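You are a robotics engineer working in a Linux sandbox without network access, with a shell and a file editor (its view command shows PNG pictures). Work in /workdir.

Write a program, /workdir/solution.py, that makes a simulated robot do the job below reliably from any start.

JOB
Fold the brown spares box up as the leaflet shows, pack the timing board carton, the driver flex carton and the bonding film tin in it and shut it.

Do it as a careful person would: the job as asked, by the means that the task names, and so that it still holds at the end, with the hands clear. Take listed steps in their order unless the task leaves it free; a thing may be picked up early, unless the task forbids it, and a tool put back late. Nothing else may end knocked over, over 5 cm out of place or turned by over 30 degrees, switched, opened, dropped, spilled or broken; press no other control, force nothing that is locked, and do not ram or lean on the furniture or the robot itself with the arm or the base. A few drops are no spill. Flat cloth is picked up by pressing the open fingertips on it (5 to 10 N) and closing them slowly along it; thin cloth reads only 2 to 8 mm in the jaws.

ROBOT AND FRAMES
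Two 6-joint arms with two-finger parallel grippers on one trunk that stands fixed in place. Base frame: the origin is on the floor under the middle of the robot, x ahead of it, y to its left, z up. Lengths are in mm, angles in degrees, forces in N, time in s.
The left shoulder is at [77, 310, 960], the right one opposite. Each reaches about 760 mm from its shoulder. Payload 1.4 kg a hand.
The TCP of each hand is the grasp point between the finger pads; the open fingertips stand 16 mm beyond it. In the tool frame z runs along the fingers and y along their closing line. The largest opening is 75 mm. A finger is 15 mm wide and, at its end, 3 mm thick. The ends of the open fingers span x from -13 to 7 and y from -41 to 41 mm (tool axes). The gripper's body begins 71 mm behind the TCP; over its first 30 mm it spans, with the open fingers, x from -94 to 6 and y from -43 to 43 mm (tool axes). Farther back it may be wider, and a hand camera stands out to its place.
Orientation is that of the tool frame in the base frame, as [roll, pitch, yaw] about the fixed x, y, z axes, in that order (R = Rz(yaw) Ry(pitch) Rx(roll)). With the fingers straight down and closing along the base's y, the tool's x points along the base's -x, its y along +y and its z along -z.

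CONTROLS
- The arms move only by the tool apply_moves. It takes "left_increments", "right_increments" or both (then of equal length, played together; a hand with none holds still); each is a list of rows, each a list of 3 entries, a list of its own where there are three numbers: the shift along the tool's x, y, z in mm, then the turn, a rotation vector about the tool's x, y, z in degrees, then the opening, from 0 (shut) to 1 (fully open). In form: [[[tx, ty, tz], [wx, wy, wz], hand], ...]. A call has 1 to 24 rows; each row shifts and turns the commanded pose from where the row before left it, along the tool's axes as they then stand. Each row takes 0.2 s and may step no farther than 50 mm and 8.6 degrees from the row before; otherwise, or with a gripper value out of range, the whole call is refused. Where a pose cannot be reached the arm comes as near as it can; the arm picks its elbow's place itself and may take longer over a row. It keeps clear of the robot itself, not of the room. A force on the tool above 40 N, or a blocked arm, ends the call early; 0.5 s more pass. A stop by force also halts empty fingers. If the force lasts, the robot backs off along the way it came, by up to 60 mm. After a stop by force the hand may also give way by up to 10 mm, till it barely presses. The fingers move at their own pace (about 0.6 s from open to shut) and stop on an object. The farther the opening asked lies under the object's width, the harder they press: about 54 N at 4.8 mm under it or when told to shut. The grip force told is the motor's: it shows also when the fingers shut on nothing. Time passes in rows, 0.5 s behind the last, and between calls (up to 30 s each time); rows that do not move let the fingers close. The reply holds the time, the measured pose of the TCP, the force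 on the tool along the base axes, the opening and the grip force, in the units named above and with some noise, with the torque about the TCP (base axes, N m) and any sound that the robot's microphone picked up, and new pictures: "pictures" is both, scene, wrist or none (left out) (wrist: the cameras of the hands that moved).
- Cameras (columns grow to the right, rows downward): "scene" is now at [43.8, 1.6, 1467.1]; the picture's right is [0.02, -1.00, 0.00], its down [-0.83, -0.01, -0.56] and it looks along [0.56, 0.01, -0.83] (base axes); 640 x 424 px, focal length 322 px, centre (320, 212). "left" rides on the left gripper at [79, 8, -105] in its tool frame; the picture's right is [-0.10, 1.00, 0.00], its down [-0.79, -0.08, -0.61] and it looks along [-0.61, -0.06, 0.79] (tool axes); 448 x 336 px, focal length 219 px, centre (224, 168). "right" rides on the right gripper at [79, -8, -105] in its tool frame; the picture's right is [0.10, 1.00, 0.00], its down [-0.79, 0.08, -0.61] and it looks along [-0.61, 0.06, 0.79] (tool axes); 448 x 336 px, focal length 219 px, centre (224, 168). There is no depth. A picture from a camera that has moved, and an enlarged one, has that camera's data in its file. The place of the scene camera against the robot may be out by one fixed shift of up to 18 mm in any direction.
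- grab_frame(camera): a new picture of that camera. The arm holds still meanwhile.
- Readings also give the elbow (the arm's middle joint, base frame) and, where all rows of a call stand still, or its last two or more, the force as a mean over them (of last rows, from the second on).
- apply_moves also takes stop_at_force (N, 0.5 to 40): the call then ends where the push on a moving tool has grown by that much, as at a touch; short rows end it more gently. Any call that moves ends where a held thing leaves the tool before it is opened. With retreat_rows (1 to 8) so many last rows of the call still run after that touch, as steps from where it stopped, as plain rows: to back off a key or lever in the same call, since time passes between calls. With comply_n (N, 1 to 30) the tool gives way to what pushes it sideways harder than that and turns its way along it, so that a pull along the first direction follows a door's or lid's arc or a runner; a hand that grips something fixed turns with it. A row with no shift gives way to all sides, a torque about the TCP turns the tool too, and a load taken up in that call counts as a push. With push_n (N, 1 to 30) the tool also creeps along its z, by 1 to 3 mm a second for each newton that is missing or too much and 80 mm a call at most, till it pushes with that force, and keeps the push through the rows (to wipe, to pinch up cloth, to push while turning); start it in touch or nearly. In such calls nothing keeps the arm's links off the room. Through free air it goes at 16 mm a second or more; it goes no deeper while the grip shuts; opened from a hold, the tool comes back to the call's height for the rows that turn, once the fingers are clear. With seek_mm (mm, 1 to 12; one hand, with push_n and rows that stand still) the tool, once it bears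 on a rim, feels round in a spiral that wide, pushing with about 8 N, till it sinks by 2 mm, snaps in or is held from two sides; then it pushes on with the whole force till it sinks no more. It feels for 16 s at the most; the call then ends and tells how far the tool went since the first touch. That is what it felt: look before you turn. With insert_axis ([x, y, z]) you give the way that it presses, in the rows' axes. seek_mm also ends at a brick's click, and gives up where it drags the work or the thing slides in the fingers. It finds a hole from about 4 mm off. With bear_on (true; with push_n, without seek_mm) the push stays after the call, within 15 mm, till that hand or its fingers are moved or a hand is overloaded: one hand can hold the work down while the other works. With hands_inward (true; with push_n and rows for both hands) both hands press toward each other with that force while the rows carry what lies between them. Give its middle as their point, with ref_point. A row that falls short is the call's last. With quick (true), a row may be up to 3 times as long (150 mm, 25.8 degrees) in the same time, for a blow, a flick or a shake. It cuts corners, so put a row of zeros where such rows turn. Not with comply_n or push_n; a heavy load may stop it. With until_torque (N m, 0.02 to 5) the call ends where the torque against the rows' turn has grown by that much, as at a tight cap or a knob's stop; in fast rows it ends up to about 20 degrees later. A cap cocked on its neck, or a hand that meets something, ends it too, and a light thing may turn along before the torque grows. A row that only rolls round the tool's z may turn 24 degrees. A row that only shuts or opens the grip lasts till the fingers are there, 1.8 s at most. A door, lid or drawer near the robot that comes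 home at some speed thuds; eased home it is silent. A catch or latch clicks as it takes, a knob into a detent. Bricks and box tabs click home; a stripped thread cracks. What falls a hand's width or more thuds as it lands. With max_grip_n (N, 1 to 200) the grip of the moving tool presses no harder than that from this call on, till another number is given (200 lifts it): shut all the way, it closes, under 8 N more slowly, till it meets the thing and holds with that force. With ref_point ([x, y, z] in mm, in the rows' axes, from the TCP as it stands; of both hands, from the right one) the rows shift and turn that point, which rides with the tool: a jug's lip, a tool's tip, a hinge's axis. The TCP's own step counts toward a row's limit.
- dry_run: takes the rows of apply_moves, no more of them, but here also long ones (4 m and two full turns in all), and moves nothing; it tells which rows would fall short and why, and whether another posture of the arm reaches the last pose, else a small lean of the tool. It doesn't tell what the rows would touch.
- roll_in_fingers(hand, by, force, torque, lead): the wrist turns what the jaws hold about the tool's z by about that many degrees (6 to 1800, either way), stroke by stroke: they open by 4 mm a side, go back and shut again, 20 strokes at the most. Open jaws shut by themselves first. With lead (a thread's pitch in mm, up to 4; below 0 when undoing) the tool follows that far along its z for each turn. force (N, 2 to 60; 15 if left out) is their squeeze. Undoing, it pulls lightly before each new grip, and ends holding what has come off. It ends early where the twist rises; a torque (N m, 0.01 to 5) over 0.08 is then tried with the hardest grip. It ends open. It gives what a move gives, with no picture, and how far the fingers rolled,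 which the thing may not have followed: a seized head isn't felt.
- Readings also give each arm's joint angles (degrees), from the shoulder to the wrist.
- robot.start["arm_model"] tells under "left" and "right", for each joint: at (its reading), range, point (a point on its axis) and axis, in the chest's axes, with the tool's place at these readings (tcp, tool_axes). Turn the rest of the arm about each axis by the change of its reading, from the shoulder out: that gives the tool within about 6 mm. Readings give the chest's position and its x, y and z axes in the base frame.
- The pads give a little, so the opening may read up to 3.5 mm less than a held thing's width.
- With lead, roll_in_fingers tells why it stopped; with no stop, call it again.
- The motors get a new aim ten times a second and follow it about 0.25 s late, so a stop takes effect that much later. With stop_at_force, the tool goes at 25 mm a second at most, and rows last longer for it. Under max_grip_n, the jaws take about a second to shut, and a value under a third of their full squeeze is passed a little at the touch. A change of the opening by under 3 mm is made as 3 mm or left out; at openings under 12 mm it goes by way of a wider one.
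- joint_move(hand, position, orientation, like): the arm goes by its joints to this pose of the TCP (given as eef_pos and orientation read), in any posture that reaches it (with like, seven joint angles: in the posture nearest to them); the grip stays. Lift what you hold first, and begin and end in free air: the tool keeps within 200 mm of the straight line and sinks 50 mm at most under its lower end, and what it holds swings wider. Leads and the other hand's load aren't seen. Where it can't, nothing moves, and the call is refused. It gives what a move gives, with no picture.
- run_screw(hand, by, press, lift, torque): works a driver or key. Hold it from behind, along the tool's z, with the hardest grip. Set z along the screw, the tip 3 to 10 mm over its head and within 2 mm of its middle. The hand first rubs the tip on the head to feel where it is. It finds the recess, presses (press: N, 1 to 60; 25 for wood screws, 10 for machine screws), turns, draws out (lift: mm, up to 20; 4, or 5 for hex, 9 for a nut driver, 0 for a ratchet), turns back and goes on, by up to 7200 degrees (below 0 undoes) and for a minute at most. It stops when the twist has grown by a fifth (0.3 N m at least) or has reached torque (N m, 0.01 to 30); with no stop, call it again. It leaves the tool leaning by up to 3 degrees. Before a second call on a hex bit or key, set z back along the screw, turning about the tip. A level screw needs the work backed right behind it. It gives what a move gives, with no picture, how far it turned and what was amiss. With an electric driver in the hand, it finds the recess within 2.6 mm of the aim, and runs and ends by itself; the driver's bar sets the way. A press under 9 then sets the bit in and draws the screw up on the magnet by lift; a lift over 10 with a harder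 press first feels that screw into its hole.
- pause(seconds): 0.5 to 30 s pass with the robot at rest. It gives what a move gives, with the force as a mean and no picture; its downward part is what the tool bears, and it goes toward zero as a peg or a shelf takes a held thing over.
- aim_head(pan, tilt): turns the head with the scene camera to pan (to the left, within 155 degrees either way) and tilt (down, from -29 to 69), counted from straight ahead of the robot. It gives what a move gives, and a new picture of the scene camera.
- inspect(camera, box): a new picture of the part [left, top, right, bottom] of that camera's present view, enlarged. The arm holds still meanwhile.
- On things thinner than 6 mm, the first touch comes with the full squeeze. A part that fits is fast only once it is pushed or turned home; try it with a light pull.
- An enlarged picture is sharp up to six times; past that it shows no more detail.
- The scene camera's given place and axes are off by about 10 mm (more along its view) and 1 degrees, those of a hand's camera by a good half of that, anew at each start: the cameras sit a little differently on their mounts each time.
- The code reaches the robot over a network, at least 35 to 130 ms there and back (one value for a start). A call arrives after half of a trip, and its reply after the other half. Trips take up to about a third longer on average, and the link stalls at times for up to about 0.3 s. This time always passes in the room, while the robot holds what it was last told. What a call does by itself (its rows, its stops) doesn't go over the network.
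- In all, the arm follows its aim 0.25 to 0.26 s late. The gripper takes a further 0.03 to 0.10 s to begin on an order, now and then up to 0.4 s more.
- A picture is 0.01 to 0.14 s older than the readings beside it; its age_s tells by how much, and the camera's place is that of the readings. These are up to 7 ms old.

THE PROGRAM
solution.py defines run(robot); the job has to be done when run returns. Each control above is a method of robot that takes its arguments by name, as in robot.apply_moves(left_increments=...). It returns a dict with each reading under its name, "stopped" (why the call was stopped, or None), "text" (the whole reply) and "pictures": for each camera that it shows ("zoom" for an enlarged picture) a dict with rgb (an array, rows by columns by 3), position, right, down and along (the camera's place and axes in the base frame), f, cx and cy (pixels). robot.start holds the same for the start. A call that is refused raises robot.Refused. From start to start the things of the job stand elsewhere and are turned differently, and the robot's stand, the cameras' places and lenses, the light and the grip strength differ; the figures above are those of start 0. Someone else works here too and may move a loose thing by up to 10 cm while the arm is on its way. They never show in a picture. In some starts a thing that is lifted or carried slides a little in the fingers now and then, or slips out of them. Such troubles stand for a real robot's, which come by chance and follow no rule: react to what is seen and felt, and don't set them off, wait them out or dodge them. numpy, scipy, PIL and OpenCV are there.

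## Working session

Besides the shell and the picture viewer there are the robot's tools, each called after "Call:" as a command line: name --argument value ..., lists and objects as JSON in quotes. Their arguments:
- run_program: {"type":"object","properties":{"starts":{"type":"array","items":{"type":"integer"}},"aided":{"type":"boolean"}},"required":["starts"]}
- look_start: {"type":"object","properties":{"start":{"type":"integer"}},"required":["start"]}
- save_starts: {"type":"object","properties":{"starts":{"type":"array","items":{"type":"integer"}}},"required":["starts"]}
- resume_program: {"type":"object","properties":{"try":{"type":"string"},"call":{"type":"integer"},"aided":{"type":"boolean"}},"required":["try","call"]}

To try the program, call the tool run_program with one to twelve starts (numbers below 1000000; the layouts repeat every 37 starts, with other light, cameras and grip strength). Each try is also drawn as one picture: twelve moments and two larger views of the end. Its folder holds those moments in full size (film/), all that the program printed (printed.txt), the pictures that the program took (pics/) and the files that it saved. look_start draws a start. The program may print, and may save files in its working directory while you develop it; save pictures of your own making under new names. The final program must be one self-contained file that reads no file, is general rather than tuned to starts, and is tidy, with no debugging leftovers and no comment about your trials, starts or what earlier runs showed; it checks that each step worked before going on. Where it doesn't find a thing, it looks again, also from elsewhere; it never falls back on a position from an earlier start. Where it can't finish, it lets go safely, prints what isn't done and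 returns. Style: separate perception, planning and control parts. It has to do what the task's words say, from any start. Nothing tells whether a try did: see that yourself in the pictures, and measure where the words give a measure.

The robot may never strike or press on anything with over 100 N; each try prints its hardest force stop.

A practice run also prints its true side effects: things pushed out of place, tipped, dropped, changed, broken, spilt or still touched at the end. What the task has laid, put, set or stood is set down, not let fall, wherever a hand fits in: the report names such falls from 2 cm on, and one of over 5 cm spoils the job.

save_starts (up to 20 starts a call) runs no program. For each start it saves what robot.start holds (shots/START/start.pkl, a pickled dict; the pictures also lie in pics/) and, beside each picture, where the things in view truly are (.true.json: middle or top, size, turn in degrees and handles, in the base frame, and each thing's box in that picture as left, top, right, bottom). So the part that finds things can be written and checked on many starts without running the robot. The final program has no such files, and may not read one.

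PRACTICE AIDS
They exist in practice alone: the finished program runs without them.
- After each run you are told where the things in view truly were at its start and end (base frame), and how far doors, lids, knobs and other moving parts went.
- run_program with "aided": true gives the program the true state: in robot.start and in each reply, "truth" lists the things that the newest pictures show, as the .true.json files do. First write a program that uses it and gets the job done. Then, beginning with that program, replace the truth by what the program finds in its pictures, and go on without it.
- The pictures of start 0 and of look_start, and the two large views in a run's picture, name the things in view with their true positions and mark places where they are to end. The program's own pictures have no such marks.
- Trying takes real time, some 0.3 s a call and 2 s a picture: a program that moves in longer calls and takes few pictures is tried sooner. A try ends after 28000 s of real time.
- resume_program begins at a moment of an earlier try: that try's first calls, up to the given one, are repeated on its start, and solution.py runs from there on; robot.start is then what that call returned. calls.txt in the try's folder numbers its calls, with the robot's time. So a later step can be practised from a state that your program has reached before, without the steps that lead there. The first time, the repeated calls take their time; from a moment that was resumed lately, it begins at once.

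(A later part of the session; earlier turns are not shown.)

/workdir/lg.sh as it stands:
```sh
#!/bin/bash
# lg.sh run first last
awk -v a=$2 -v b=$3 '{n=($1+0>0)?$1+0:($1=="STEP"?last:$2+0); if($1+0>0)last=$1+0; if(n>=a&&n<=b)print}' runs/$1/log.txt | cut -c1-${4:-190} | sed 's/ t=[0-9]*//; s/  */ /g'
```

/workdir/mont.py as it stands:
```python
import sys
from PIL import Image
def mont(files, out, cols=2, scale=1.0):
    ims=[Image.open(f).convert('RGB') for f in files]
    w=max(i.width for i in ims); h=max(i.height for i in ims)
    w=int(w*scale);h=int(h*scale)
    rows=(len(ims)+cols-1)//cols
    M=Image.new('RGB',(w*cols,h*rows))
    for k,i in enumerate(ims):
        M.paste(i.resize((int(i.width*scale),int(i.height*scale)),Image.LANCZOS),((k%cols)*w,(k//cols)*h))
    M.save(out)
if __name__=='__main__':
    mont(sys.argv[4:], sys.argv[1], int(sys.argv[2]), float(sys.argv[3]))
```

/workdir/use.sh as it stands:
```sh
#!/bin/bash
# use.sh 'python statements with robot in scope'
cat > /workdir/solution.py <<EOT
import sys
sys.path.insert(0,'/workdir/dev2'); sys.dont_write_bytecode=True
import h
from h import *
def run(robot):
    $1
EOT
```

Call:
run_program --starts '[111,112,113,114,115,116]' --aided false

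```text
start 111: the program ran to its end; ended at 903 s after 516 calls; force stops 0; side effects: none; picture: runs/086_start111/film.png
truly, at the start (base frame, mm): brown spares box middle [442.0, 23.0, 741.0], turned -69.0 degrees; timing board carton middle [501.0, 230.0, 749.0], turned -88.0 degrees; brown spares box inside top [444.0, 23.0, 743.0], turned -69.0 degrees; driver flex carton middle [436.0, -268.0, 749.0], turned -103.0 degrees; bonding film tin middle [534.0, -252.0, 749.0], turned -90.0 degrees; brown spares box right front ear middle [393.0, -113.0, 741.0], turned to -0.0 degrees (shut 90.0, open 0.0); brown spares box inner wall middle [309.0, -29.0, 741.0], turned to -0.0 degrees (shut 90.0, open 0.0); brown spares box wall top middle [333.0, -19.0, 741.0], turned to -0.0 degrees (shut 90.0, open 0.0); brown spares box right side middle [481.0, -79.0, 741.0], turned to 0.0 degrees (shut 90.0, open 0.0); brown spares box front wall middle [357.0, -10.0, 741.0], turned to -0.0 degrees (shut 90.0, open 0.0); brown spares box right back ear middle [566.0, -46.0, 741.0], turned to 0.0 degrees (shut 90.0, open 0.0); brown spares box left front ear middle [315.0, 91.0, 741.0], turned to -0.0 degrees (shut 90.0, open 0.0); brown spares box back wall middle [528.0, 55.0, 741.0], turned to -0.0 degrees (shut 90.0, open 0.0); brown spares box left side middle [403.0, 125.0, 741.0], turned to 0.0 degrees (shut 90.0, open 0.0); brown spares box right lid wing middle [647.0, -5.0, 741.0], turned to 0.0 degrees (shut 90.0, open 0.0); brown spares box left back ear middle [488.0, 157.0, 741.0], turned to 0.0 degrees (shut 90.0, open 0.0)
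truly, at the end (base frame, mm): brown spares box middle [422.0, -64.0, 741.0], turned -5.0 degrees; timing board carton middle [381.0, -53.0, 752.0], turned -95.0 degrees; brown spares box inside top [422.0, -62.0, 743.0], turned -5.0 degrees; brown spares box wall top middle [416.0, -130.0, 787.0], turned to 88.9 degrees (shut 90.0, open 0.0); brown spares box front wall middle [416.0, -133.0, 764.0], turned to 89.4 degrees (shut 90.0, open 0.0); brown spares box inner wall middle [416.0, -126.0, 764.0], turned to 91.6 degrees (shut 90.0, open 0.0); brown spares box lid flap middle [417.0, -122.0, 765.0], turned to 84.0 degrees (shut 90.0, open 0.0); brown spares box left side middle [336.0, -56.0, 764.0], turned to 89.7 degrees (shut 90.0, open 0.0); brown spares box left lid wing middle [340.0, -52.0, 768.0], turned to 89.3 degrees (shut 90.0, open 0.0); brown spares box lid middle [423.0, -57.0, 785.0], turned to 94.0 degrees (shut 90.0, open 0.0)
truly, parts that move: brown spares box right front ear turns from 90 (shut) to 0 (open) degrees: -0 at the start, -27.5 to 159.6 on the way, 89.6 at the end; brown spares box inner wall turns from 90 (shut) to 0 (open) degrees: -0 at the start, -0 to 111.3 on the way, 91.6 at the end; brown spares box wall top turns from 90 (shut) to 0 (open) degrees: -0 at the start, -0 to 89.3 on the way, 88.9 at the end; brown spares box right side turns from 90 (shut) to 0 (open) degrees: 0 at the start, 0 to 147.7 on the way, 89.4 at the end; brown spares box front wall turns from 90 (shut) to 0 (open) degrees: -0 at the start, -0 to 90.7 on the way, 89.4 at the end; brown spares box right back ear turns from 90 (shut) to 0 (open) degrees: 0 at the start, -27.8 to 144.5 on the way, 89.3 at the end; brown spares box left front ear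 turns from 90 (shut) to 0 (open) degrees: -0 at the start, -32.7 to 159 on the way, 89.6 at the end; brown spares box back wall turns from 90 (shut) to 0 (open) degrees: -0 at the start, -2.9 to 90.6 on the way, 87.3 at the end
The box is folded, packed and shut.

start 112: the program ran to its end; ended at 840 s after 443 calls; force stops 0; side effects: none; picture: runs/086_start112/film.png
truly, at the start (base frame, mm): brown spares box middle [379.0, -12.0, 741.0], turned -109.0 degrees; timing board carton middle [462.0, 298.0, 749.0], turned -92.0 degrees; brown spares box inside top [381.0, -12.0, 743.0], turned -109.0 degrees; driver flex carton middle [338.0, -260.0, 749.0], turned -70.0 degrees; bonding film tin middle [502.0, -274.0, 749.0], turned -72.0 degrees; brown spares box right side middle [345.0, -115.0, 741.0], turned to 0.0 degrees (shut 90.0, open 0.0); brown spares box right back ear middle [431.0, -144.0, 741.0], turned to 0.0 degrees (shut 90.0, open 0.0); brown spares box right front ear middle [255.0, -85.0, 741.0], turned to -0.0 degrees (shut 90.0, open 0.0); brown spares box inner wall middle [244.0, 34.0, 741.0], turned to -0.0 degrees (shut 90.0, open 0.0); brown spares box wall top middle [268.0, 26.0, 741.0], turned to -0.0 degrees (shut 90.0, open 0.0); brown spares box front wall middle [292.0, 17.0, 741.0], turned to -0.0 degrees (shut 90.0, open 0.0); brown spares box left front ear middle [325.0, 122.0, 741.0], turned to -0.0 degrees (shut 90.0, open 0.0); brown spares box right lid wing middle [520.0, -163.0, 741.0], turned to 0.0 degrees (shut 90.0, open 0.0); brown spares box back wall middle [466.0, -41.0, 741.0], turned to -0.0 degrees (shut 90.0, open 0.0); brown spares box left side middle [414.0, 92.0, 741.0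], turned to 0.0 degrees (shut 90.0, open 0.0); brown spares box lid middle [548.0, -69.0, 741.0], turned to -0.0 degrees (shut 90.0, open 0.0)
truly, at the end (base frame, mm): brown spares box middle [429.0, -70.0, 741.0], turned -1.0 degrees; timing board carton middle [389.0, -64.0, 752.0], turned -92.0 degrees; brown spares box inside top [429.0, -68.0, 743.0], turned -1.0 degrees; brown spares box wall top middle [428.0, -136.0, 787.0], turned to 89.0 degrees (shut 90.0, open 0.0); brown spares box front wall middle [428.0, -139.0, 764.0], turned to 89.4 degrees (shut 90.0, open 0.0); brown spares box inner wall middle [428.0, -132.0, 764.0], turned to 91.6 degrees (shut 90.0, open 0.0); brown spares box lid flap middle [428.0, -128.0, 763.0], turned to 82.9 degrees (shut 90.0, open 0.0); brown spares box left side middle [342.0, -68.0, 764.0], turned to 89.6 degrees (shut 90.0, open 0.0); brown spares box left lid wing middle [347.0, -64.0, 767.0], turned to 90.0 degrees (shut 90.0, open 0.0)
truly, parts that move: brown spares box right side turns from 90 (shut) to 0 (open) degrees: 0 at the start, 0 to 146.4 on the way, 89.6 at the end; brown spares box right back ear turns from 90 (shut) to 0 (open) degrees: 0 at the start, -24.2 to 150.6 on the way, 89.4 at the end; brown spares box right front ear turns from 90 (shut) to 0 (open) degrees: -0 at the start, -23.8 to 160 on the way, 89.6 at the end; brown spares box inner wall turns from 90 (shut) to 0 (open) degrees: -0 at the start, -0.2 to 111 on the way, 91.6 at the end; brown spares box wall top turns from 90 (shut) to 0 (open) degrees: -0 at the start, -0.3 to 89 on the way, 89 at the end; brown spares box front wall turns from 90 (shut) to 0 (open) degrees: -0 at the start, -1 to 90.7 on the way, 89.4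 at the end; brown spares box left front ear turns from 90 (shut) to 0 (open) degrees: -0 at the start, -31 to 159.6 on the way, 89.6 at the end; brown spares box right lid wing turns from 90 (shut) to 0 (open) degrees: 0 at the start, -0.2 to 154.8 on the way, 89.7 at the end
The box is folded, packed and shut.

start 113: the program ran to its end; ended at 957 s after 549 calls; force stops 0; side effects: none; picture: runs/086_start113/film.png
truly, at the start (base frame, mm): brown spares box middle [317.0, 114.0, 741.0], turned -81.0 degrees; timing board carton middle [360.0, 317.0, 749.0], turned -86.0 degrees; brown spares box inside top [319.0, 114.0, 743.0], turned -81.0 degrees; driver flex carton middle [253.0, -154.0, 749.0], turned -65.0 degrees; bonding film tin middle [406.0, -155.0, 749.0], turned -72.0 degrees; brown spares box left side middle [299.0, 222.0, 741.0], turned to 0.0 degrees (shut 90.0, open 0.0); brown spares box left back ear middle [389.0, 237.0, 741.0], turned to 0.0 degrees (shut 90.0, open 0.0); brown spares box back wall middle [408.0, 129.0, 741.0], turned to -0.0 degrees (shut 90.0, open 0.0); brown spares box left front ear middle [206.0, 206.0, 741.0], turned to -0.0 degrees (shut 90.0, open 0.0); brown spares box left lid wing middle [479.0, 241.0, 741.0], turned to 0.0 degrees (shut 90.0, open 0.0); brown spares box right front ear middle [242.0, -9.0, 741.0], turned to -0.0 degrees (shut 90.0, open 0.0); brown spares box front wall middle [226.0, 99.0, 741.0], turned to -0.0 degrees (shut 90.0, open 0.0); brown spares box right side middle [335.0, 6.0, 741.0], turned to 0.0 degrees (shut 90.0, open 0.0); brown spares box lid middle [493.0, 143.0, 741.0], turned to 0.0 degrees (shut 90.0, open 0.0); brown spares box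 wall top middle [201.0, 95.0, 741.0], turned to -0.0 degrees (shut 90.0, open 0.0); brown spares box inner wall middle [176.0, 91.0, 741.0], turned to 0.0 degrees (shut 90.0, open 0.0)
truly, at the end (base frame, mm): brown spares box middle [425.0, -151.0, 741.0], turned 0.0 degrees; timing board carton middle [382.0, -145.0, 752.0], turned -88.0 degrees; brown spares box inside top [425.0, -150.0, 743.0], turned 0.0 degrees; driver flex carton middle [459.0, -115.0, 752.0], turned -1.0 degrees; bonding film tin middle [461.0, -189.0, 752.0], turned -12.0 degrees; brown spares box wall top middle [425.0, -217.0, 787.0], turned to 84.5 degrees (shut 90.0, open 0.0); brown spares box front wall middle [425.0, -221.0, 764.0], turned to 89.4 degrees (shut 90.0, open 0.0); brown spares box inner wall middle [425.0, -214.0, 765.0], turned to 94.5 degrees (shut 90.0, open 0.0); brown spares box left side middle [339.0, -151.0, 764.0], turned to 89.6 degrees (shut 90.0, open 0.0); brown spares box left back ear middle [365.0, -84.0, 764.0], turned to 87.0 degrees (shut 90.0, open 0.0); brown spares box right side middle [512.0, -152.0, 764.0], turned to 89.1 degrees (shut 90.0, open 0.0); brown spares box left lid wing middle [344.0, -26.0, 838.0], turned to 90.2 degrees (shut 90.0, open 0.0)
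truly, parts that move: brown spares box left side turns from 90 (shut) to 0 (open) degrees: 0 at the start, 0 to 149.3 on the way, 89.6 at the end; brown spares box left back ear turns from 90 (shut) to 0 (open) degrees: 0 at the start, -32.5 to 145.8 on the way, 87 at the end; brown spares box back wall turns from 90 (shut) to 0 (open) degrees: -0 at the start, -1.2 to 90.7 on the way, 56.7 at the end; brown spares box left front ear turns from 90 (shut) to 0 (open) degrees: -0 at the start, -31.9 to 156.7 on the way, 89.6 at the end; brown spares box left lid wing turns from 90 (shut) to 0 (open) degrees: 0 at the start, 0 to 152.8 on the way, 90.2 at the end; brown spares box right front ear turns from 90 (shut) to 0 (open) degrees: -0 at the start, -28.9 to 156.1 on the way, 89.6 at the end; brown spares box front wall turns from 90 (shut) to 0 (open) degrees: -0 at the start, -0 to 90.6 on the way, 89.4 at the end; brown spares box right side turns from 90 (shut) to 0 (open) degrees: 0 at the start, -0.1 to 148.6 on the way, 89.1 at the end
While setting the bonding film tin aside: the bonding film tin has been moved.
While trying to shut the box: the box does not look as it should.
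While trying to shut the box: the box does not look as it should.
While trying to shut the box: the box does not look as it should.
While trying to shut the box: the box does not look as it should.
Not done: shut the box.

start 114: the program ran to its end; ended at 856 s after 484 calls; force stops 0; side effects: none; picture: runs/086_start114/film.png
truly, at the start (base frame, mm): brown spares box middle [407.0, 166.0, 741.0], turned -100.0 degrees; timing board carton middle [461.0, 406.0, 749.0], turned 76.0 degrees; brown spares box inside top [409.0, 166.0, 743.0], turned -100.0 degrees; driver flex carton middle [338.0, -117.0, 749.0], turned -96.0 degrees; bonding film tin middle [478.0, -114.0, 749.0], turned -92.0 degrees; brown spares box left front ear middle [333.0, 289.0, 741.0], turned to -0.0 degrees (shut 90.0, open 0.0); brown spares box front wall middle [317.0, 181.0, 741.0], turned to -0.0 degrees (shut 90.0, open 0.0); brown spares box wall top middle [291.0, 186.0, 741.0], turned to -0.0 degrees (shut 90.0, open 0.0); brown spares box inner wall middle [266.0, 190.0, 741.0], turned to 0.0 degrees (shut 90.0, open 0.0); brown spares box left side middle [425.0, 273.0, 741.0], turned to 0.0 degrees (shut 90.0, open 0.0); brown spares box left back ear middle [515.0, 258.0, 741.0], turned to 0.0 degrees (shut 90.0, open 0.0); brown spares box right front ear middle [296.0, 74.0, 741.0], turned to -0.0 degrees (shut 90.0, open 0.0); brown spares box back wall middle [498.0, 150.0, 741.0], turned to -0.0 degrees (shut 90.0, open 0.0); brown spares box right side middle [389.0, 58.0, 741.0], turned to 0.0 degrees (shut 90.0, open 0.0); brown spares box right back ear middle [478.0, 43.0, 741.0], turned to 0.0 degrees (shut 90.0, open 0.0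); brown spares box left lid wing middle [602.0, 233.0, 741.0], turned to 0.0 degrees (shut 90.0, open 0.0)
truly, at the end (base frame, mm): brown spares box middle [421.0, -65.0, 741.0], turned -2.0 degrees; timing board carton middle [379.0, -58.0, 752.0], turned 88.0 degrees; brown spares box wall top middle [419.0, -131.0, 787.0], turned to 89.8 degrees (shut 90.0, open 0.0); brown spares box front wall middle [419.0, -134.0, 764.0], turned to 89.4 degrees (shut 90.0, open 0.0); brown spares box inner wall middle [419.0, -128.0, 764.0], turned to 90.8 degrees (shut 90.0, open 0.0); brown spares box lid flap middle [419.0, -123.0, 768.0], turned to 85.2 degrees (shut 90.0, open 0.0); brown spares box left side middle [334.0, -62.0, 764.0], turned to 89.2 degrees (shut 90.0, open 0.0); brown spares box left lid wing middle [339.0, -58.0, 770.0], turned to 89.8 degrees (shut 90.0, open 0.0); brown spares box lid middle [421.0, -58.0, 786.0], turned to 92.9 degrees (shut 90.0, open 0.0)
truly, parts that move: brown spares box left front ear turns from 90 (shut) to 0 (open) degrees: -0 at the start, -26 to 158.9 on the way, 89.6 at the end; brown spares box front wall turns from 90 (shut) to 0 (open) degrees: -0 at the start, -0 to 90.7 on the way, 89.4 at the end; brown spares box wall top turns from 90 (shut) to 0 (open) degrees: -0 at the start, -0 to 89.8 on the way, 89.8 at the end; brown spares box inner wall turns from 90 (shut) to 0 (open) degrees: 0 at the start, 0 to 111.1 on the way, 90.8 at the end; brown spares box left side turns from 90 (shut) to 0 (open) degrees: 0 at the start, 0 to 147.3 on the way, 89.2 at the end; brown spares box left back ear turns from 90 (shut) to 0 (open) degrees: 0 at the start, -26.5 to 146.6 on the way, 89.3 at the end; brown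 spares box right front ear turns from 90 (shut) to 0 (open) degrees: -0 at the start, -41.1 to 156.6 on the way, 89.6 at the end; brown spares box back wall turns from 90 (shut) to 0 (open) degrees: -0 at the start, -3.4 to 90.6 on the way, 87.2 at the end
The box is folded, packed and shut.

start 115: the program ran to its end; ended at 912 s after 495 calls; force stops 0; side effects: none; picture: runs/086_start115/film.png
truly, at the start (base frame, mm): brown spares box middle [348.0, 131.0, 741.0], turned -126.0 degrees; timing board carton middle [395.0, 363.0, 749.0], turned -85.0 degrees; brown spares box inside top [350.0, 130.0, 743.0], turned -126.0 degrees; driver flex carton middle [351.0, -154.0, 749.0], turned -127.0 degrees; bonding film tin middle [448.0, -160.0, 749.0], turned -64.0 degrees; brown spares box front wall middle [274.0, 186.0, 741.0], turned to -0.0 degrees (shut 90.0, open 0.0); brown spares box wall top middle [253.0, 201.0, 741.0], turned to -0.0 degrees (shut 90.0, open 0.0); brown spares box inner wall middle [233.0, 216.0, 741.0], turned to 0.0 degrees (shut 90.0, open 0.0); brown spares box right front ear middle [208.0, 99.0, 741.0], turned to -0.0 degrees (shut 90.0, open 0.0); brown spares box right side middle [284.0, 43.0, 741.0], turned to 0.0 degrees (shut 90.0, open 0.0); brown spares box left front ear middle [337.0, 275.0, 741.0], turned to -0.0 degrees (shut 90.0, open 0.0); brown spares box left side middle [413.0, 219.0, 741.0], turned to 0.0 degrees (shut 90.0, open 0.0); brown spares box back wall middle [422.0, 77.0, 741.0], turned to -0.0 degrees (shut 90.0, open 0.0); brown spares box right back ear middle [357.0, -10.0, 741.0], turned to 0.0 degrees (shut 90.0, open 0.0); brown spares box left back ear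 middle [486.0, 165.0, 741.0], turned to 0.0 degrees (shut 90.0, open 0.0); brown spares box lid middle [492.0, 26.0, 741.0], turned to 0.0 degrees (shut 90.0, open 0.0)
truly, at the end (base frame, mm): brown spares box middle [422.0, -68.0, 741.0], turned -2.0 degrees; timing board carton middle [380.0, -63.0, 752.0], turned -92.0 degrees; brown spares box inside top [422.0, -66.0, 743.0], turned -2.0 degrees; brown spares box wall top middle [420.0, -134.0, 787.0], turned to 88.8 degrees (shut 90.0, open 0.0); brown spares box front wall middle [419.0, -137.0, 764.0], turned to 89.4 degrees (shut 90.0, open 0.0); brown spares box inner wall middle [420.0, -130.0, 764.0], turned to 91.8 degrees (shut 90.0, open 0.0); brown spares box lid flap middle [420.0, -126.0, 763.0], turned to 82.9 degrees (shut 90.0, open 0.0); brown spares box left side middle [335.0, -65.0, 764.0], turned to 89.6 degrees (shut 90.0, open 0.0); brown spares box left lid wing middle [340.0, -60.0, 767.0], turned to 89.8 degrees (shut 90.0, open 0.0)
truly, parts that move: brown spares box front wall turns from 90 (shut) to 0 (open) degrees: -0 at the start, -0.2 to 90.7 on the way, 89.4 at the end; brown spares box wall top turns from 90 (shut) to 0 (open) degrees: -0 at the start, -0 to 88.8 on the way, 88.8 at the end; brown spares box inner wall turns from 90 (shut) to 0 (open) degrees: 0 at the start, 0 to 111.2 on the way, 91.8 at the end; brown spares box right front ear turns from 90 (shut) to 0 (open) degrees: -0 at the start, -29.1 to 160.2 on the way, 89.6 at the end; brown spares box right side turns from 90 (shut) to 0 (open) degrees: 0 at the start, 0 to 148.7 on the way, 89.6 at the end; brown spares box left front ear turns from 90 (shut) to 0 (open) degrees: -0 at the start, -30.7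 to 159.3 on the way, 89.6 at the end; brown spares box left side turns from 90 (shut) to 0 (open) degrees: 0 at the start, 0 to 149 on the way, 89.6 at the end; brown spares box back wall turns from 90 (shut) to 0 (open) degrees: -0 at the start, -2 to 90.6 on the way, 87.3 at the end
The box is folded, packed and shut.

start 116: the program ran to its end; ended at 17 s after 22 calls; force stops 0; side effects: none; picture: runs/086_start116/film.png
truly, at the start (base frame, mm): brown spares box middle [351.0, 27.0, 741.0], turned -99.0 degrees; timing board carton middle [399.0, 249.0, 749.0], turned -89.0 degrees; brown spares box inside top [352.0, 27.0, 743.0], turned -99.0 degrees; driver flex carton middle [311.0, -301.0, 749.0], turned -111.0 degrees; bonding film tin middle [433.0, -314.0, 749.0], turned -80.0 degrees; brown spares box front wall middle [260.0, 43.0, 741.0], turned to -0.0 degrees (shut 90.0, open 0.0); brown spares box wall top middle [235.0, 47.0, 741.0], turned to -0.0 degrees (shut 90.0, open 0.0); brown spares box inner wall middle [210.0, 51.0, 741.0], turned to -0.0 degrees (shut 90.0, open 0.0); brown spares box left front ear middle [276.0, 150.0, 741.0], turned to -0.0 degrees (shut 90.0, open 0.0); brown spares box right front ear middle [240.0, -65.0, 741.0], turned to -0.0 degrees (shut 90.0, open 0.0); brown spares box left side middle [369.0, 135.0, 741.0], turned to 0.0 degrees (shut 90.0, open 0.0); brown spares box right side middle [333.0, -80.0, 741.0], turned to 0.0 degrees (shut 90.0, open 0.0); brown spares box right back ear middle [423.0, -95.0, 741.0], turned to 0.0 degrees (shut 90.0, open 0.0); brown spares box back wall middle [441.0, 12.0, 741.0], turned to -0.0 degrees (shut 90.0, open 0.0); brown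 spares box left back ear middle [459.0, 120.0, 741.0], turned to 0.0 degrees (shut 90.0, open 0.0); brown spares box right lid wing middle [513.0, -100.0, 741.0], turned to 0.0 degrees (shut 90.0, open 0.0)
truly, at the end (base frame, mm): brown spares box middle [351.0, 27.0, 741.0], turned -99.0 degrees; timing board carton middle [399.0, 249.0, 749.0], turned -89.0 degrees; brown spares box inside top [352.0, 27.0, 743.0], turned -99.0 degrees; driver flex carton middle [311.0, -301.0, 749.0], turned -111.0 degrees; bonding film tin middle [433.0, -314.0, 749.0], turned -80.0 degrees; brown spares box right front ear middle [240.0, -65.0, 741.0], turned to -0.0 degrees (shut 90.0, open 0.0); brown spares box right side middle [333.0, -80.0, 741.0], turned to 0.0 degrees (shut 90.0, open 0.0); brown spares box front wall middle [260.0, 43.0, 741.0], turned to -0.0 degrees (shut 90.0, open 0.0); brown spares box wall top middle [235.0, 47.0, 741.0], turned to -0.0 degrees (shut 90.0, open 0.0); brown spares box inner wall middle [210.0, 51.0, 741.0], turned to -0.0 degrees (shut 90.0, open 0.0); brown spares box right back ear middle [423.0, -95.0, 741.0], turned to 0.0 degrees (shut 90.0, open 0.0); brown spares box back wall middle [441.0, 12.0, 741.0], turned to -0.0 degrees (shut 90.0, open 0.0); brown spares box left front ear middle [276.0, 150.0, 741.0], turned to -0.0 degrees (shut 90.0, open 0.0); brown spares box left side middle [369.0, 135.0, 741.0], turned to 0.0 degrees (shut 90.0, open 0.0); brown spares box right lid wing middle [513.0, -100.0, 741.0], turned to 0.0 degrees (shut 90.0, open 0.0); brown spares box left back ear middle [459.0, 120.0, 741.0], turned to 0.0 degrees (shut 90.0, open 0.0)
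truly, parts that move: brown spares box front wall turns from 90 (shut) to 0 (open) degrees: -0 at the start, -0 to -0 on the way, -0 at the end; brown spares box wall top turns from 90 (shut) to 0 (open) degrees: -0 at the start, -0 to -0 on the way, -0 at the end; brown spares box inner wall turns from 90 (shut) to 0 (open) degrees: -0 at the start, -0 to -0 on the way, -0 at the end; brown spares box left front ear turns from 90 (shut) to 0 (open) degrees: -0 at the start, -0 to -0 on the way, -0 at the end; brown spares box right front ear turns from 90 (shut) to 0 (open) degrees: -0 at the start, -0 to -0 on the way, -0 at the end; brown spares box left side turns from 90 (shut) to 0 (open) degrees: 0 at the start, 0 to 0 on the way, 0 at the end; brown spares box right side turns from 90 (shut) to 0 (open) degrees: 0 at the start, 0 to 0 on the way, 0 at the end; brown spares box right back ear turns from 90 (shut) to 0 (open) degrees: 0 at the start, 0 to 0 on the way, 0 at the end
While trying to calibrate the left arm: the left hand cannot reach [256. -42. 852.].
While trying to calibrate the left arm: the left hand cannot reach [256. -42. 852.].
While trying to calibrate the left arm: the left hand cannot reach [256. -42. 852.].
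While trying to calibrate the left arm: the left hand cannot reach [256. -42. 852.].
Not done: calibrate the left arm, calibrate the right arm, find the free part of the table, draw the blank into place, calibrate the left arm fully, calibrate the right arm fully, fold the left side up, fold the right side up, set the sides upright, fold the right ears in, fold the left ears in, roll the front wall, fold the back wall and the lid, pack the timing board carton, pack the driver flex carton, pack the bonding film tin, check the contents, shut the box.
```

```bash
cd /workdir; cp solution.py old/solution_086.py; tail -50 runs/086_start113/calls.txt | cut -c1-150; ls runs/086_start113/pics | tail -44 | grep png | tr '\n' ' '; cat runs/086_start116/calls.txt | cut -c1-200
```

```text
500 887.2 s apply_moves
501 888.4 s apply_moves
502 889.2 s apply_moves
503 890.0 s apply_moves
504 891.0 s apply_moves
505 892.5 s apply_moves
506 893.9 s apply_moves
507 898.1 s apply_moves
508 898.2 s grab_frame
509 898.5 s inspect
510 898.8 s inspect
511 898.9 s inspect
512 899.1 s inspect
513 899.3 s inspect
514 904.0 s apply_moves
515 904.1 s grab_frame
516 905.5 s apply_moves
517 906.4 s apply_moves
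518 907.7 s apply_moves
519 908.7 s apply_moves
520 912.7 s apply_moves
521 913.5 s apply_moves
522 914.4 s apply_moves
523 915.2 s apply_moves
524 915.3 s grab_frame
525 915.7 s inspect
526 920.6 s apply_moves
527 922.4 s apply_moves
528 926.1 s apply_moves
529 928.5 s apply_moves
530 932.1 s apply_moves
531 934.7 s apply_moves
532 935.9 s apply_moves
533 938.4 s apply_moves
534 938.5 s grab_frame
535 938.8 s inspect
536 940.6 s apply_moves
537 942.0 s apply_moves
538 943.7 s apply_moves
539 945.1 s apply_moves
540 949.6 s apply_moves
541 949.7 s grab_frame
542 950.3 s inspect
543 951.8 s inspect
544 952.3 s grab_frame
545 953.0 s inspect
546 954.6 s inspect
547 955.2 s grab_frame
548 955.8 s inspect
549 957.4 s inspect
528_zoom.png 530_right.png 549_scene.png 550_zoom.png 551_zoom.png 552_zoom.png 553_zoom.png 554_zoom.png 556_scene.png 565_scene.png 566_zoom.png 575_scene.png 576_zoom.png 582_scene.png 583_zoom.png 584_zoom.png 585_scene.png 586_zoom.png 587_zoom.png 588_scene.png 589_zoom.png 590_zoom.png 1 3.7 s apply_moves
2 4.5 s joint_move
3 5.3 s joint_move
4 5.4 s grab_frame
5 5.9 s inspect
6 6.0 s grab_frame
7 6.3 s inspect
8 11.3 s apply_moves
9 11.3 s grab_frame
10 13.4 s apply_moves
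11 13.5 s grab_frame
12 15.6 s apply_moves
13 15.7 s grab_frame
14 15.9 s grab_frame
15 16.0 s grab_frame
16 16.1 s grab_frame
17 16.3 s grab_frame
18 16.4 s grab_frame
19 16.5 s grab_frame
20 16.8 s grab_frame
21 16.9 s grab_frame
22 17.0 s grab_frame
```

View /workdir/runs/086_start113/film.png

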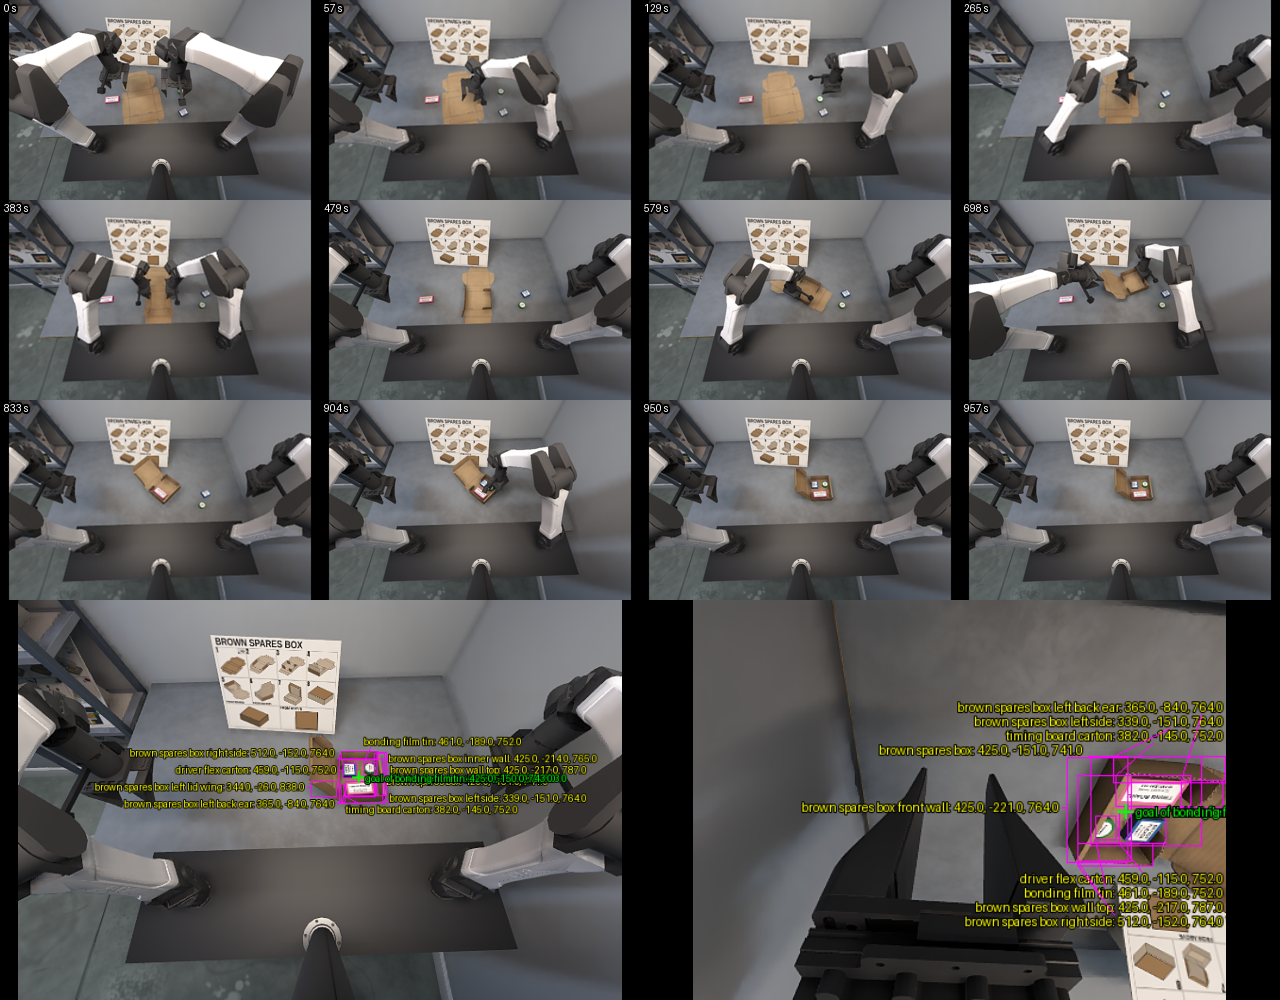

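```bash
cd /workdir/runs/086_start113/pics; python3 /workdir/mont.py /workdir/tmp/a.png 2 1 566_zoom.png 575_scene.png 576_zoom.png 583_zoom.png
```

```text
(no output)
```

View /workdir/tmp/a.png

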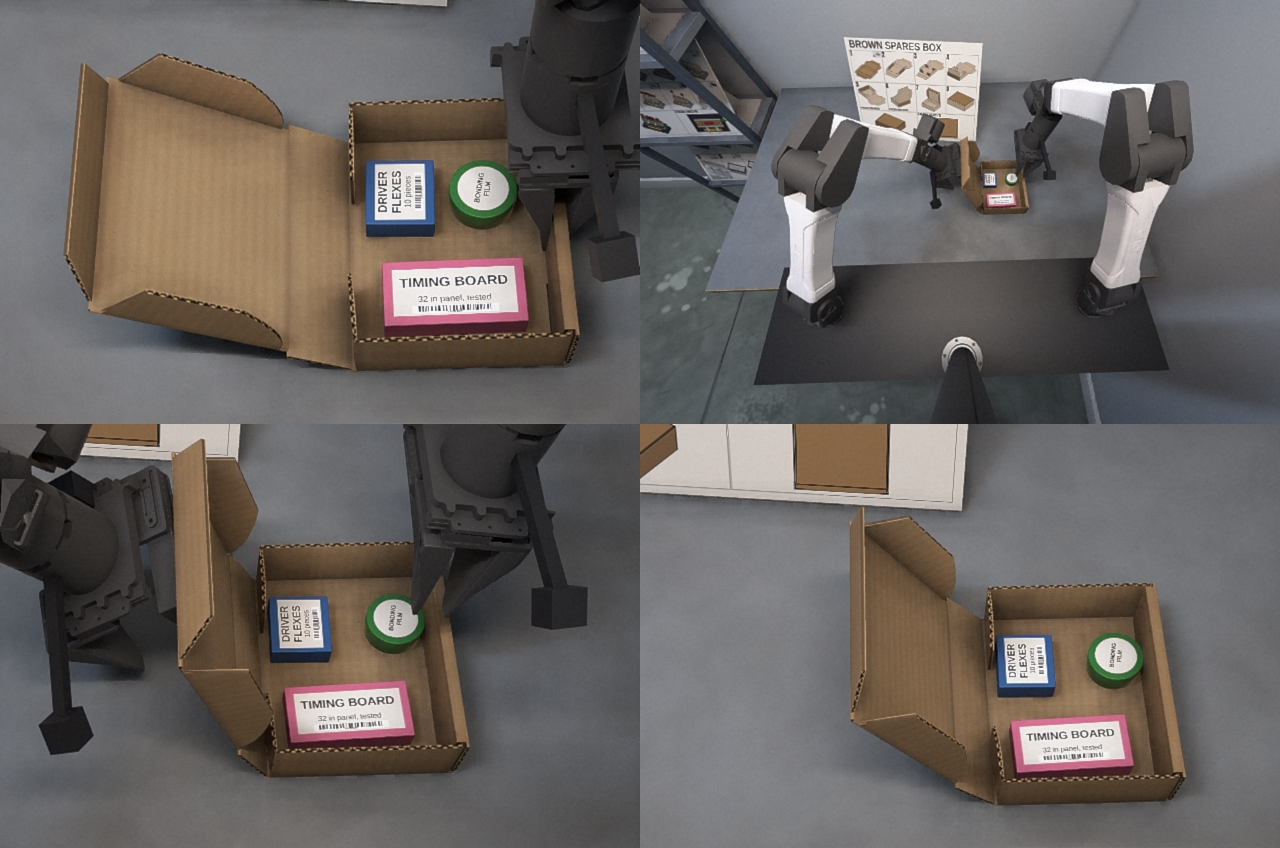

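```bash
cd /workdir; ./use.sh 'whole(robot)'
```

```text
(no output)
```

Call:
run_program --starts '[113,116]' --aided true

```text
start 113: the program ran to its end; ended at 932 s after 528 calls; force stops 0; side effects: none; picture: runs/087_start113/film.png
truly, at the start (base frame, mm): brown spares box middle [317.0, 114.0, 741.0], turned -81.0 degrees; timing board carton middle [360.0, 317.0, 749.0], turned -86.0 degrees; brown spares box inside top [319.0, 114.0, 743.0], turned -81.0 degrees; driver flex carton middle [253.0, -154.0, 749.0], turned -65.0 degrees; bonding film tin middle [406.0, -155.0, 749.0], turned -72.0 degrees; brown spares box left side middle [299.0, 222.0, 741.0], turned to 0.0 degrees (shut 90.0, open 0.0); brown spares box left back ear middle [389.0, 237.0, 741.0], turned to 0.0 degrees (shut 90.0, open 0.0); brown spares box back wall middle [408.0, 129.0, 741.0], turned to -0.0 degrees (shut 90.0, open 0.0); brown spares box left front ear middle [206.0, 206.0, 741.0], turned to -0.0 degrees (shut 90.0, open 0.0); brown spares box left lid wing middle [479.0, 241.0, 741.0], turned to 0.0 degrees (shut 90.0, open 0.0); brown spares box right front ear middle [242.0, -9.0, 741.0], turned to -0.0 degrees (shut 90.0, open 0.0); brown spares box front wall middle [226.0, 99.0, 741.0], turned to -0.0 degrees (shut 90.0, open 0.0); brown spares box right side middle [335.0, 6.0, 741.0], turned to 0.0 degrees (shut 90.0, open 0.0); brown spares box lid middle [493.0, 143.0, 741.0], turned to 0.0 degrees (shut 90.0, open 0.0); brown spares box wall top middle [201.0, 95.0, 741.0], turned to -0.0 degrees (shut 90.0, open 0.0); brown spares box inner wall middle [176.0, 91.0, 741.0], turned to 0.0 degrees (shut 90.0, open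 0.0)
truly, at the end (base frame, mm): brown spares box middle [422.0, -148.0, 741.0], turned 1.0 degrees; timing board carton middle [381.0, -141.0, 752.0], turned -88.0 degrees; brown spares box inside top [422.0, -146.0, 743.0], turned 1.0 degrees; driver flex carton middle [456.0, -108.0, 752.0], turned -1.0 degrees; bonding film tin middle [457.0, -164.0, 752.0], turned -41.0 degrees; brown spares box wall top middle [423.0, -214.0, 787.0], turned to 83.4 degrees (shut 90.0, open 0.0); brown spares box front wall middle [423.0, -217.0, 764.0], turned to 89.4 degrees (shut 90.0, open 0.0); brown spares box inner wall middle [423.0, -210.0, 765.0], turned to 95.6 degrees (shut 90.0, open 0.0); brown spares box left side middle [335.0, -149.0, 764.0], turned to 89.0 degrees (shut 90.0, open 0.0); brown spares box left back ear middle [360.0, -83.0, 764.0], turned to 89.9 degrees (shut 90.0, open 0.0); brown spares box right side middle [509.0, -147.0, 764.0], turned to 89.0 degrees (shut 90.0, open 0.0); brown spares box left lid wing middle [339.0, -25.0, 839.0], turned to 89.8 degrees (shut 90.0, open 0.0); brown spares box lid flap middle [420.0, 20.0, 898.0], turned to 49.1 degrees (shut 90.0, open 0.0)
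truly, parts that move: brown spares box left side turns from 90 (shut) to 0 (open) degrees: 0 at the start, 0 to 148.6 on the way, 89 at the end; brown spares box left back ear turns from 90 (shut) to 0 (open) degrees: 0 at the start, -29.4 to 150.9 on the way, 89.9 at the end; brown spares box back wall turns from 90 (shut) to 0 (open) degrees: -0 at the start, -1.6 to 90.7 on the way, 57.6 at the end; brown spares box left front ear turns from 90 (shut) to 0 (open) degrees: -0 at the start, -28.7 to 158.7 on the way, 89.6 at the end; brown spares box left lid wing turns from 90 (shut) to 0 (open) degrees: 0 at the start, 0 to 152.9 on the way, 89.8 at the end; brown spares box right front ear turns from 90 (shut) to 0 (open) degrees: -0 at the start, -27.8 to 158.5 on the way, 89.6 at the end; brown spares box front wall turns from 90 (shut) to 0 (open) degrees: -0 at the start, -0 to 90.6 on the way, 89.4 at the end; brown spares box right side turns from 90 (shut) to 0 (open) degrees: 0 at the start, -0.1 to 148.2 on the way, 89 at the end
  !! 337 roll_front:364 stopped in row 6 (right hand): the held thing left the tool; the commanded pose is now the measured one
  !! 338 roll_front:364 stopped (right hand): the held thing left the tool; the commanded pose is now the measured one
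  !! 504 swing_lid_over:644 stopped in row 6 (right hand): the held thing left the tool; the commanded pose is now the measured one
  !! 508 swing_lid_over:646 stopped in row 3 (right hand): the held thing left the tool; the commanded pose is now the measured one
While trying to shut the box: the box does not look as it should.
While trying to shut the box: the box does not look as it should.
While trying to shut the box: the box does not look as it should.
While trying to shut the box: the box does not look as it should.
15 shut the box FAILED call 528 t=924 (422,-148,1) Ls=89 Lbe=90 back=58 Lfe=90 Lw=90 Rfe=90 front=89 Rs=89 lid=10 top=83 inner=96 Rbe=87 Rw=89 flap=49

start 116: the program ran to its end; ended at 17 s after 22 calls; force stops 0; side effects: none; picture: runs/087_start116/film.png
truly, at the start (base frame, mm): brown spares box middle [351.0, 27.0, 741.0], turned -99.0 degrees; timing board carton middle [399.0, 249.0, 749.0], turned -89.0 degrees; brown spares box inside top [352.0, 27.0, 743.0], turned -99.0 degrees; driver flex carton middle [311.0, -301.0, 749.0], turned -111.0 degrees; bonding film tin middle [433.0, -314.0, 749.0], turned -80.0 degrees; brown spares box front wall middle [260.0, 43.0, 741.0], turned to -0.0 degrees (shut 90.0, open 0.0); brown spares box wall top middle [235.0, 47.0, 741.0], turned to -0.0 degrees (shut 90.0, open 0.0); brown spares box inner wall middle [210.0, 51.0, 741.0], turned to -0.0 degrees (shut 90.0, open 0.0); brown spares box left front ear middle [276.0, 150.0, 741.0], turned to -0.0 degrees (shut 90.0, open 0.0); brown spares box right front ear middle [240.0, -65.0, 741.0], turned to -0.0 degrees (shut 90.0, open 0.0); brown spares box left side middle [369.0, 135.0, 741.0], turned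 to 0.0 degrees (shut 90.0, open 0.0); brown spares box right side middle [333.0, -80.0, 741.0], turned to 0.0 degrees (shut 90.0, open 0.0); brown spares box right back ear middle [423.0, -95.0, 741.0], turned to 0.0 degrees (shut 90.0, open 0.0); brown spares box back wall middle [441.0, 12.0, 741.0], turned to -0.0 degrees (shut 90.0, open 0.0); brown spares box left back ear middle [459.0, 120.0, 741.0], turned to 0.0 degrees (shut 90.0, open 0.0); brown spares box right lid wing middle [513.0, -100.0, 741.0], turned to 0.0 degrees (shut 90.0, open 0.0)
truly, at the end (base frame, mm): brown spares box middle [351.0, 27.0, 741.0], turned -99.0 degrees; timing board carton middle [399.0, 249.0, 749.0], turned -89.0 degrees; brown spares box inside top [352.0, 27.0, 743.0], turned -99.0 degrees; driver flex carton middle [311.0, -301.0, 749.0], turned -111.0 degrees; bonding film tin middle [433.0, -314.0, 749.0], turned -80.0 degrees; brown spares box right front ear middle [240.0, -65.0, 741.0], turned to -0.0 degrees (shut 90.0, open 0.0); brown spares box right side middle [333.0, -80.0, 741.0], turned to 0.0 degrees (shut 90.0, open 0.0); brown spares box front wall middle [260.0, 43.0, 741.0], turned to -0.0 degrees (shut 90.0, open 0.0); brown spares box wall top middle [235.0, 47.0, 741.0], turned to -0.0 degrees (shut 90.0, open 0.0); brown spares box inner wall middle [210.0, 51.0, 741.0], turned to -0.0 degrees (shut 90.0, open 0.0); brown spares box right back ear middle [423.0, -95.0, 741.0], turned to 0.0 degrees (shut 90.0, open 0.0); brown spares box left front ear middle [276.0, 150.0, 741.0], turned to -0.0 degrees (shut 90.0, open 0.0); brown spares box back wall middle [441.0, 12.0, 741.0], turned to -0.0 degrees (shut 90.0, open 0.0); brown spares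 box left side middle [369.0, 135.0, 741.0], turned to 0.0 degrees (shut 90.0, open 0.0); brown spares box right lid wing middle [513.0, -100.0, 741.0], turned to 0.0 degrees (shut 90.0, open 0.0); brown spares box left back ear middle [459.0, 120.0, 741.0], turned to 0.0 degrees (shut 90.0, open 0.0)
truly, parts that move: brown spares box front wall turns from 90 (shut) to 0 (open) degrees: -0 at the start, -0 to -0 on the way, -0 at the end; brown spares box wall top turns from 90 (shut) to 0 (open) degrees: -0 at the start, -0 to -0 on the way, -0 at the end; brown spares box inner wall turns from 90 (shut) to 0 (open) degrees: -0 at the start, -0 to -0 on the way, -0 at the end; brown spares box left front ear turns from 90 (shut) to 0 (open) degrees: -0 at the start, -0 to -0 on the way, -0 at the end; brown spares box right front ear turns from 90 (shut) to 0 (open) degrees: -0 at the start, -0 to -0 on the way, -0 at the end; brown spares box left side turns from 90 (shut) to 0 (open) degrees: 0 at the start, 0 to 0 on the way, 0 at the end; brown spares box right side turns from 90 (shut) to 0 (open) degrees: 0 at the start, 0 to 0 on the way, 0 at the end; brown spares box right back ear turns from 90 (shut) to 0 (open) degrees: 0 at the start, 0 to 0 on the way, 0 at the end
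While trying to calibrate the left arm: the left hand cannot reach [256. -40. 850.].
While trying to calibrate the left arm: the left hand cannot reach [256. -40. 850.].
While trying to calibrate the left arm: the left hand cannot reach [256. -40. 850.].
While trying to calibrate the left arm: the left hand cannot reach [256. -40. 850.].
1 calibrate the left a FAILED call 22 t=15 (351,27,-99)
```

```bash
cd /workdir; ./lg.sh 087_start113 490 528 220; ./lg.sh 087_start116 0 30 200; grep -h "swing_lid_over:644\|swing_lid_over:638" runs/08[25]_start*/log.txt | cut -c1-150 | head -20
```

```text
490 take_wall:59 (423,-38,-44) |r [-2 -65 49] miss[-2 0 -2] F[-1 -2 1] w28.3
491 take_wall:59 (423,-38,-44) |r [1 -66 50] miss[1 -0 -1] F[1 1 1] w28.3
492 take_wall:60 (423,-38,-44) |r [1 -67 8] miss[1 -2 -1] F[0 0 -1] w28.3
493 take_wall:61 (422,-39,-45) |r [0 -67 7] miss[0 -2 -2] F[-0 -0 -3] w8.4
494 carry:80 inner=96 (424,-65,-1) |r [66 -66 8] miss[2 -2 -3] F[1 2 0] w8.4
495 carry:81 (423,-65,-1,tilt 1) |r [64 -67 11] miss[0 -2 0] F[-0 -0 2] w8.4
496 carry:81 (423,-64,-1,tilt 1) |r [65 -66 11] miss[1 -1 -0] F[-1 -3 2] w8.4
 LOOK 498 carry:83 share 0.96 [-2.1 2.9] 0.4 back 28/30 lid 3/-0 flap 46/49
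499 swing_lid_over:634 (422,-64,-1,tilt 1) |l [-3 247 47] miss[-3 0 -2] F[-1 -1 -1] w0.0
500 swing_lid_over:636 (422,-64,-1,tilt 1) |l [-3 163 40] miss[-3 -2 -3] F[0 0 -0] w0.0
501 swing_lid_over:637 back=91 lid=16 Rbe=90 (424,-67,-1,tilt 1) |l [0 53 98] miss[0 -1 -1] F[1 -2 -1] w0.0
502 swing_lid_over:640 lid=18 (424,-69,-1,tilt 1) |l [-4 50 97] miss[-4 -4 -2] F[-0 -2 -2] w64.8
503 swing_lid_over:642 lid=12 top=84 (419,-64,-3,tilt 14) |r [-7 -71 23] miss[-7 -1 -13] F[2 1 -0] w26.2
504 swing_lid_over:644 (424,-78,-4,tilt 12) |l [2 43 87] miss[2 15 4] F[0 -1 0] w64.4 |r [-2 -87 13] miss[-2 -17 -23] F[0 1 -1] w25.5
505 swing_lid_over:644 (424,-78,-4,tilt 12) 
506 swing_lid_over:644 (424,-78,-4,tilt 12) 
507 swing_lid_over:644 Lbe=92 lid=24 (426,-79,-4,tilt 8) |l [4 40 77] miss[4 12 -6] F[0 -6 -2] w61.2 |r [-1 -86 15] miss[-1 -15 -21] F[0 5 -0] w26.6
508 swing_lid_over:646 Lbe=90 back=67 lid=10 Rbe=88 (423,-116,-2,tilt 9) |r [-2 -115 39] miss[-2 -11 -16] F[3 -0 2] w26.2
509 swing_lid_over:646 back=60 (423,-115,-2,tilt 14) 
510 swing_lid_over:646 (423,-115,-2,tilt 14) 
511 swing_lid_over:646 back=77 (420,-109,0,tilt 7) |l [-6 32 66] miss[-6 5 -17] F[1 -2 -1] w61.2 |r [-1 -110 47] miss[-1 -6 -8] F[-1 2 2] w25.5
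512 tuck_flap:652 back=62 (422,-141,1) |l [-7 25 58] miss[-7 4 -15] F[1 -0 -0] w61.2 |r [-2 -114 92] miss[-2 0 -3] F[0 0 1] w22.4
 LOOK 514 tuck_flap:654 share 0.14 [-2.1 79.9] -1.6 lid 62/10 flap 46/49
515 back_off:99 (422,-147,0) |l [-5 24 60] miss[-5 3 -13] F[-0 -1 0] w74.9
516 back_off:100 back=58 (422,-148,1) |l [-13 55 120] miss[-0 -1 -1] F[-1 1 0] w74.9
517 back_off:99 (422,-148,1) |r [-1 -113 94] miss[-1 1 -1] F[-0 -0 1] w36.4
518 back_off:100 (422,-148,1) |r [-0 -126 153] miss[-0 -2 -1] F[-0 -1 0] w36.4
519 attempt:727 (422,-148,1) |l [-163 498 204] miss[2 -1 0] F[-2 0 -0] w74.9 |r [-157 -380 206] miss[-0 0 2] F[-1 -0 0] w36.4
 LOOK 522 attempt:727 share 0.23 [-2.1 86.9] -1.6 back 90/58 lid 62/10 flap 46/49
 LOOK 525 attempt:727 share 0.22 [-2.1 86.9] -1.6 back 90/58 lid 62/10 flap 46/49
 LOOK 528 attempt:727 share 0.19 [-2.1 86.9] -1.6 back 90/58 lid 62/10 flap 46/49
STEP 15 shut the box FAILED call 528 (422,-148,1) Ls=89 Lbe=90 back=58 Lfe=90 Lw=90 Rfe=90 front=89 Rs=89 lid=10 top=83 inner=96 Rbe=87 Rw=89 flap=49
1 find_blank:108 (351,27,-99) |l [-138 441 206] miss[2 1 2] F[0 1 1] w75.0 |r [-141 -441 204] miss[-1 -1 0] F[-2 1 0] w75.0
2 find_blank:110 (351,27,-99) 
3 find_blank:110 (351,27,-99) 
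 LOOK 7 find_blank:112 share 0.95 [ 3.3 12.4] 0.1
STEP 0 find the box call 7 (351,27,-99) 
8 calibrate:122 (351,27,-99) |l [-106 66 104] miss[-1 -4 0] F[1 4 0] w75.0
 CAL left 1 0.02 [-1.4 -1.2 -0.5 -1.6 0.5 1. ] [-12.8 5.3 -5.2]
10 calibrate:122 (351,27,-99) |l [-50 -48 84] miss[-1 -1 -1] F[-0 -1 0] w75.0
12 calibrate:122 (351,27,-99) |l [91 -82 97] miss[2 -2 -2] F[1 0 0] w75.0
 CAL left 3 0.23 [-0.8 -0.7 -1. -1.4 0.3 1.9] [-6.6 11.2 -8.3]
STEP 1 calibrate the left a FAILED call 22 (351,27,-99) 
419 swing_lid_over:638 t=796 top=84 (423,-66,0,tilt 1) |r [-2 -71 34] miss[-2 -1 -2] F[1 3 -0] w25.2
445 swing_lid_over:638 t=790 top=84 lid=16 (433,-68,-3,tilt 1) |r [-3 -72 32] miss[-3 -1 -4] F[1 3 -1] w25.1
485 swing_lid_over:638 t=849 top=83 lid=17 (428,-65,-2,tilt 1) |r [-2 -68 36] miss[-2 2 0] F[0 3 0] w25.9
472 swing_lid_over:638 t=857 top=83 lid=17 (421,-67,-1,tilt 1) |r [-3 -73 30] miss[-3 -2 -6] F[0 4 0] w25.2
454 swing_lid_over:638 t=836 top=82 lid=18 (418,-65,-1) |r [-5 -69 35] miss[-5 1 -1] F[-0 3 0] w24.9
462 swing_lid_over:638 t=810 top=84 (421,-60,0) |r [-2 -71 33] miss[-2 -0 -3] F[-0 4 -1] w25.2
434 swing_lid_over:638 t=797 top=83 (413,-66,0) |r [0 -71 34] miss[0 -1 -2] F[2 3 -1] w25.2
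468 swing_lid_over:638 t=881 (409,-66,-2) |r [-0 -72 28] miss[-0 -1 -8] F[1 3 -0] w25.2
```

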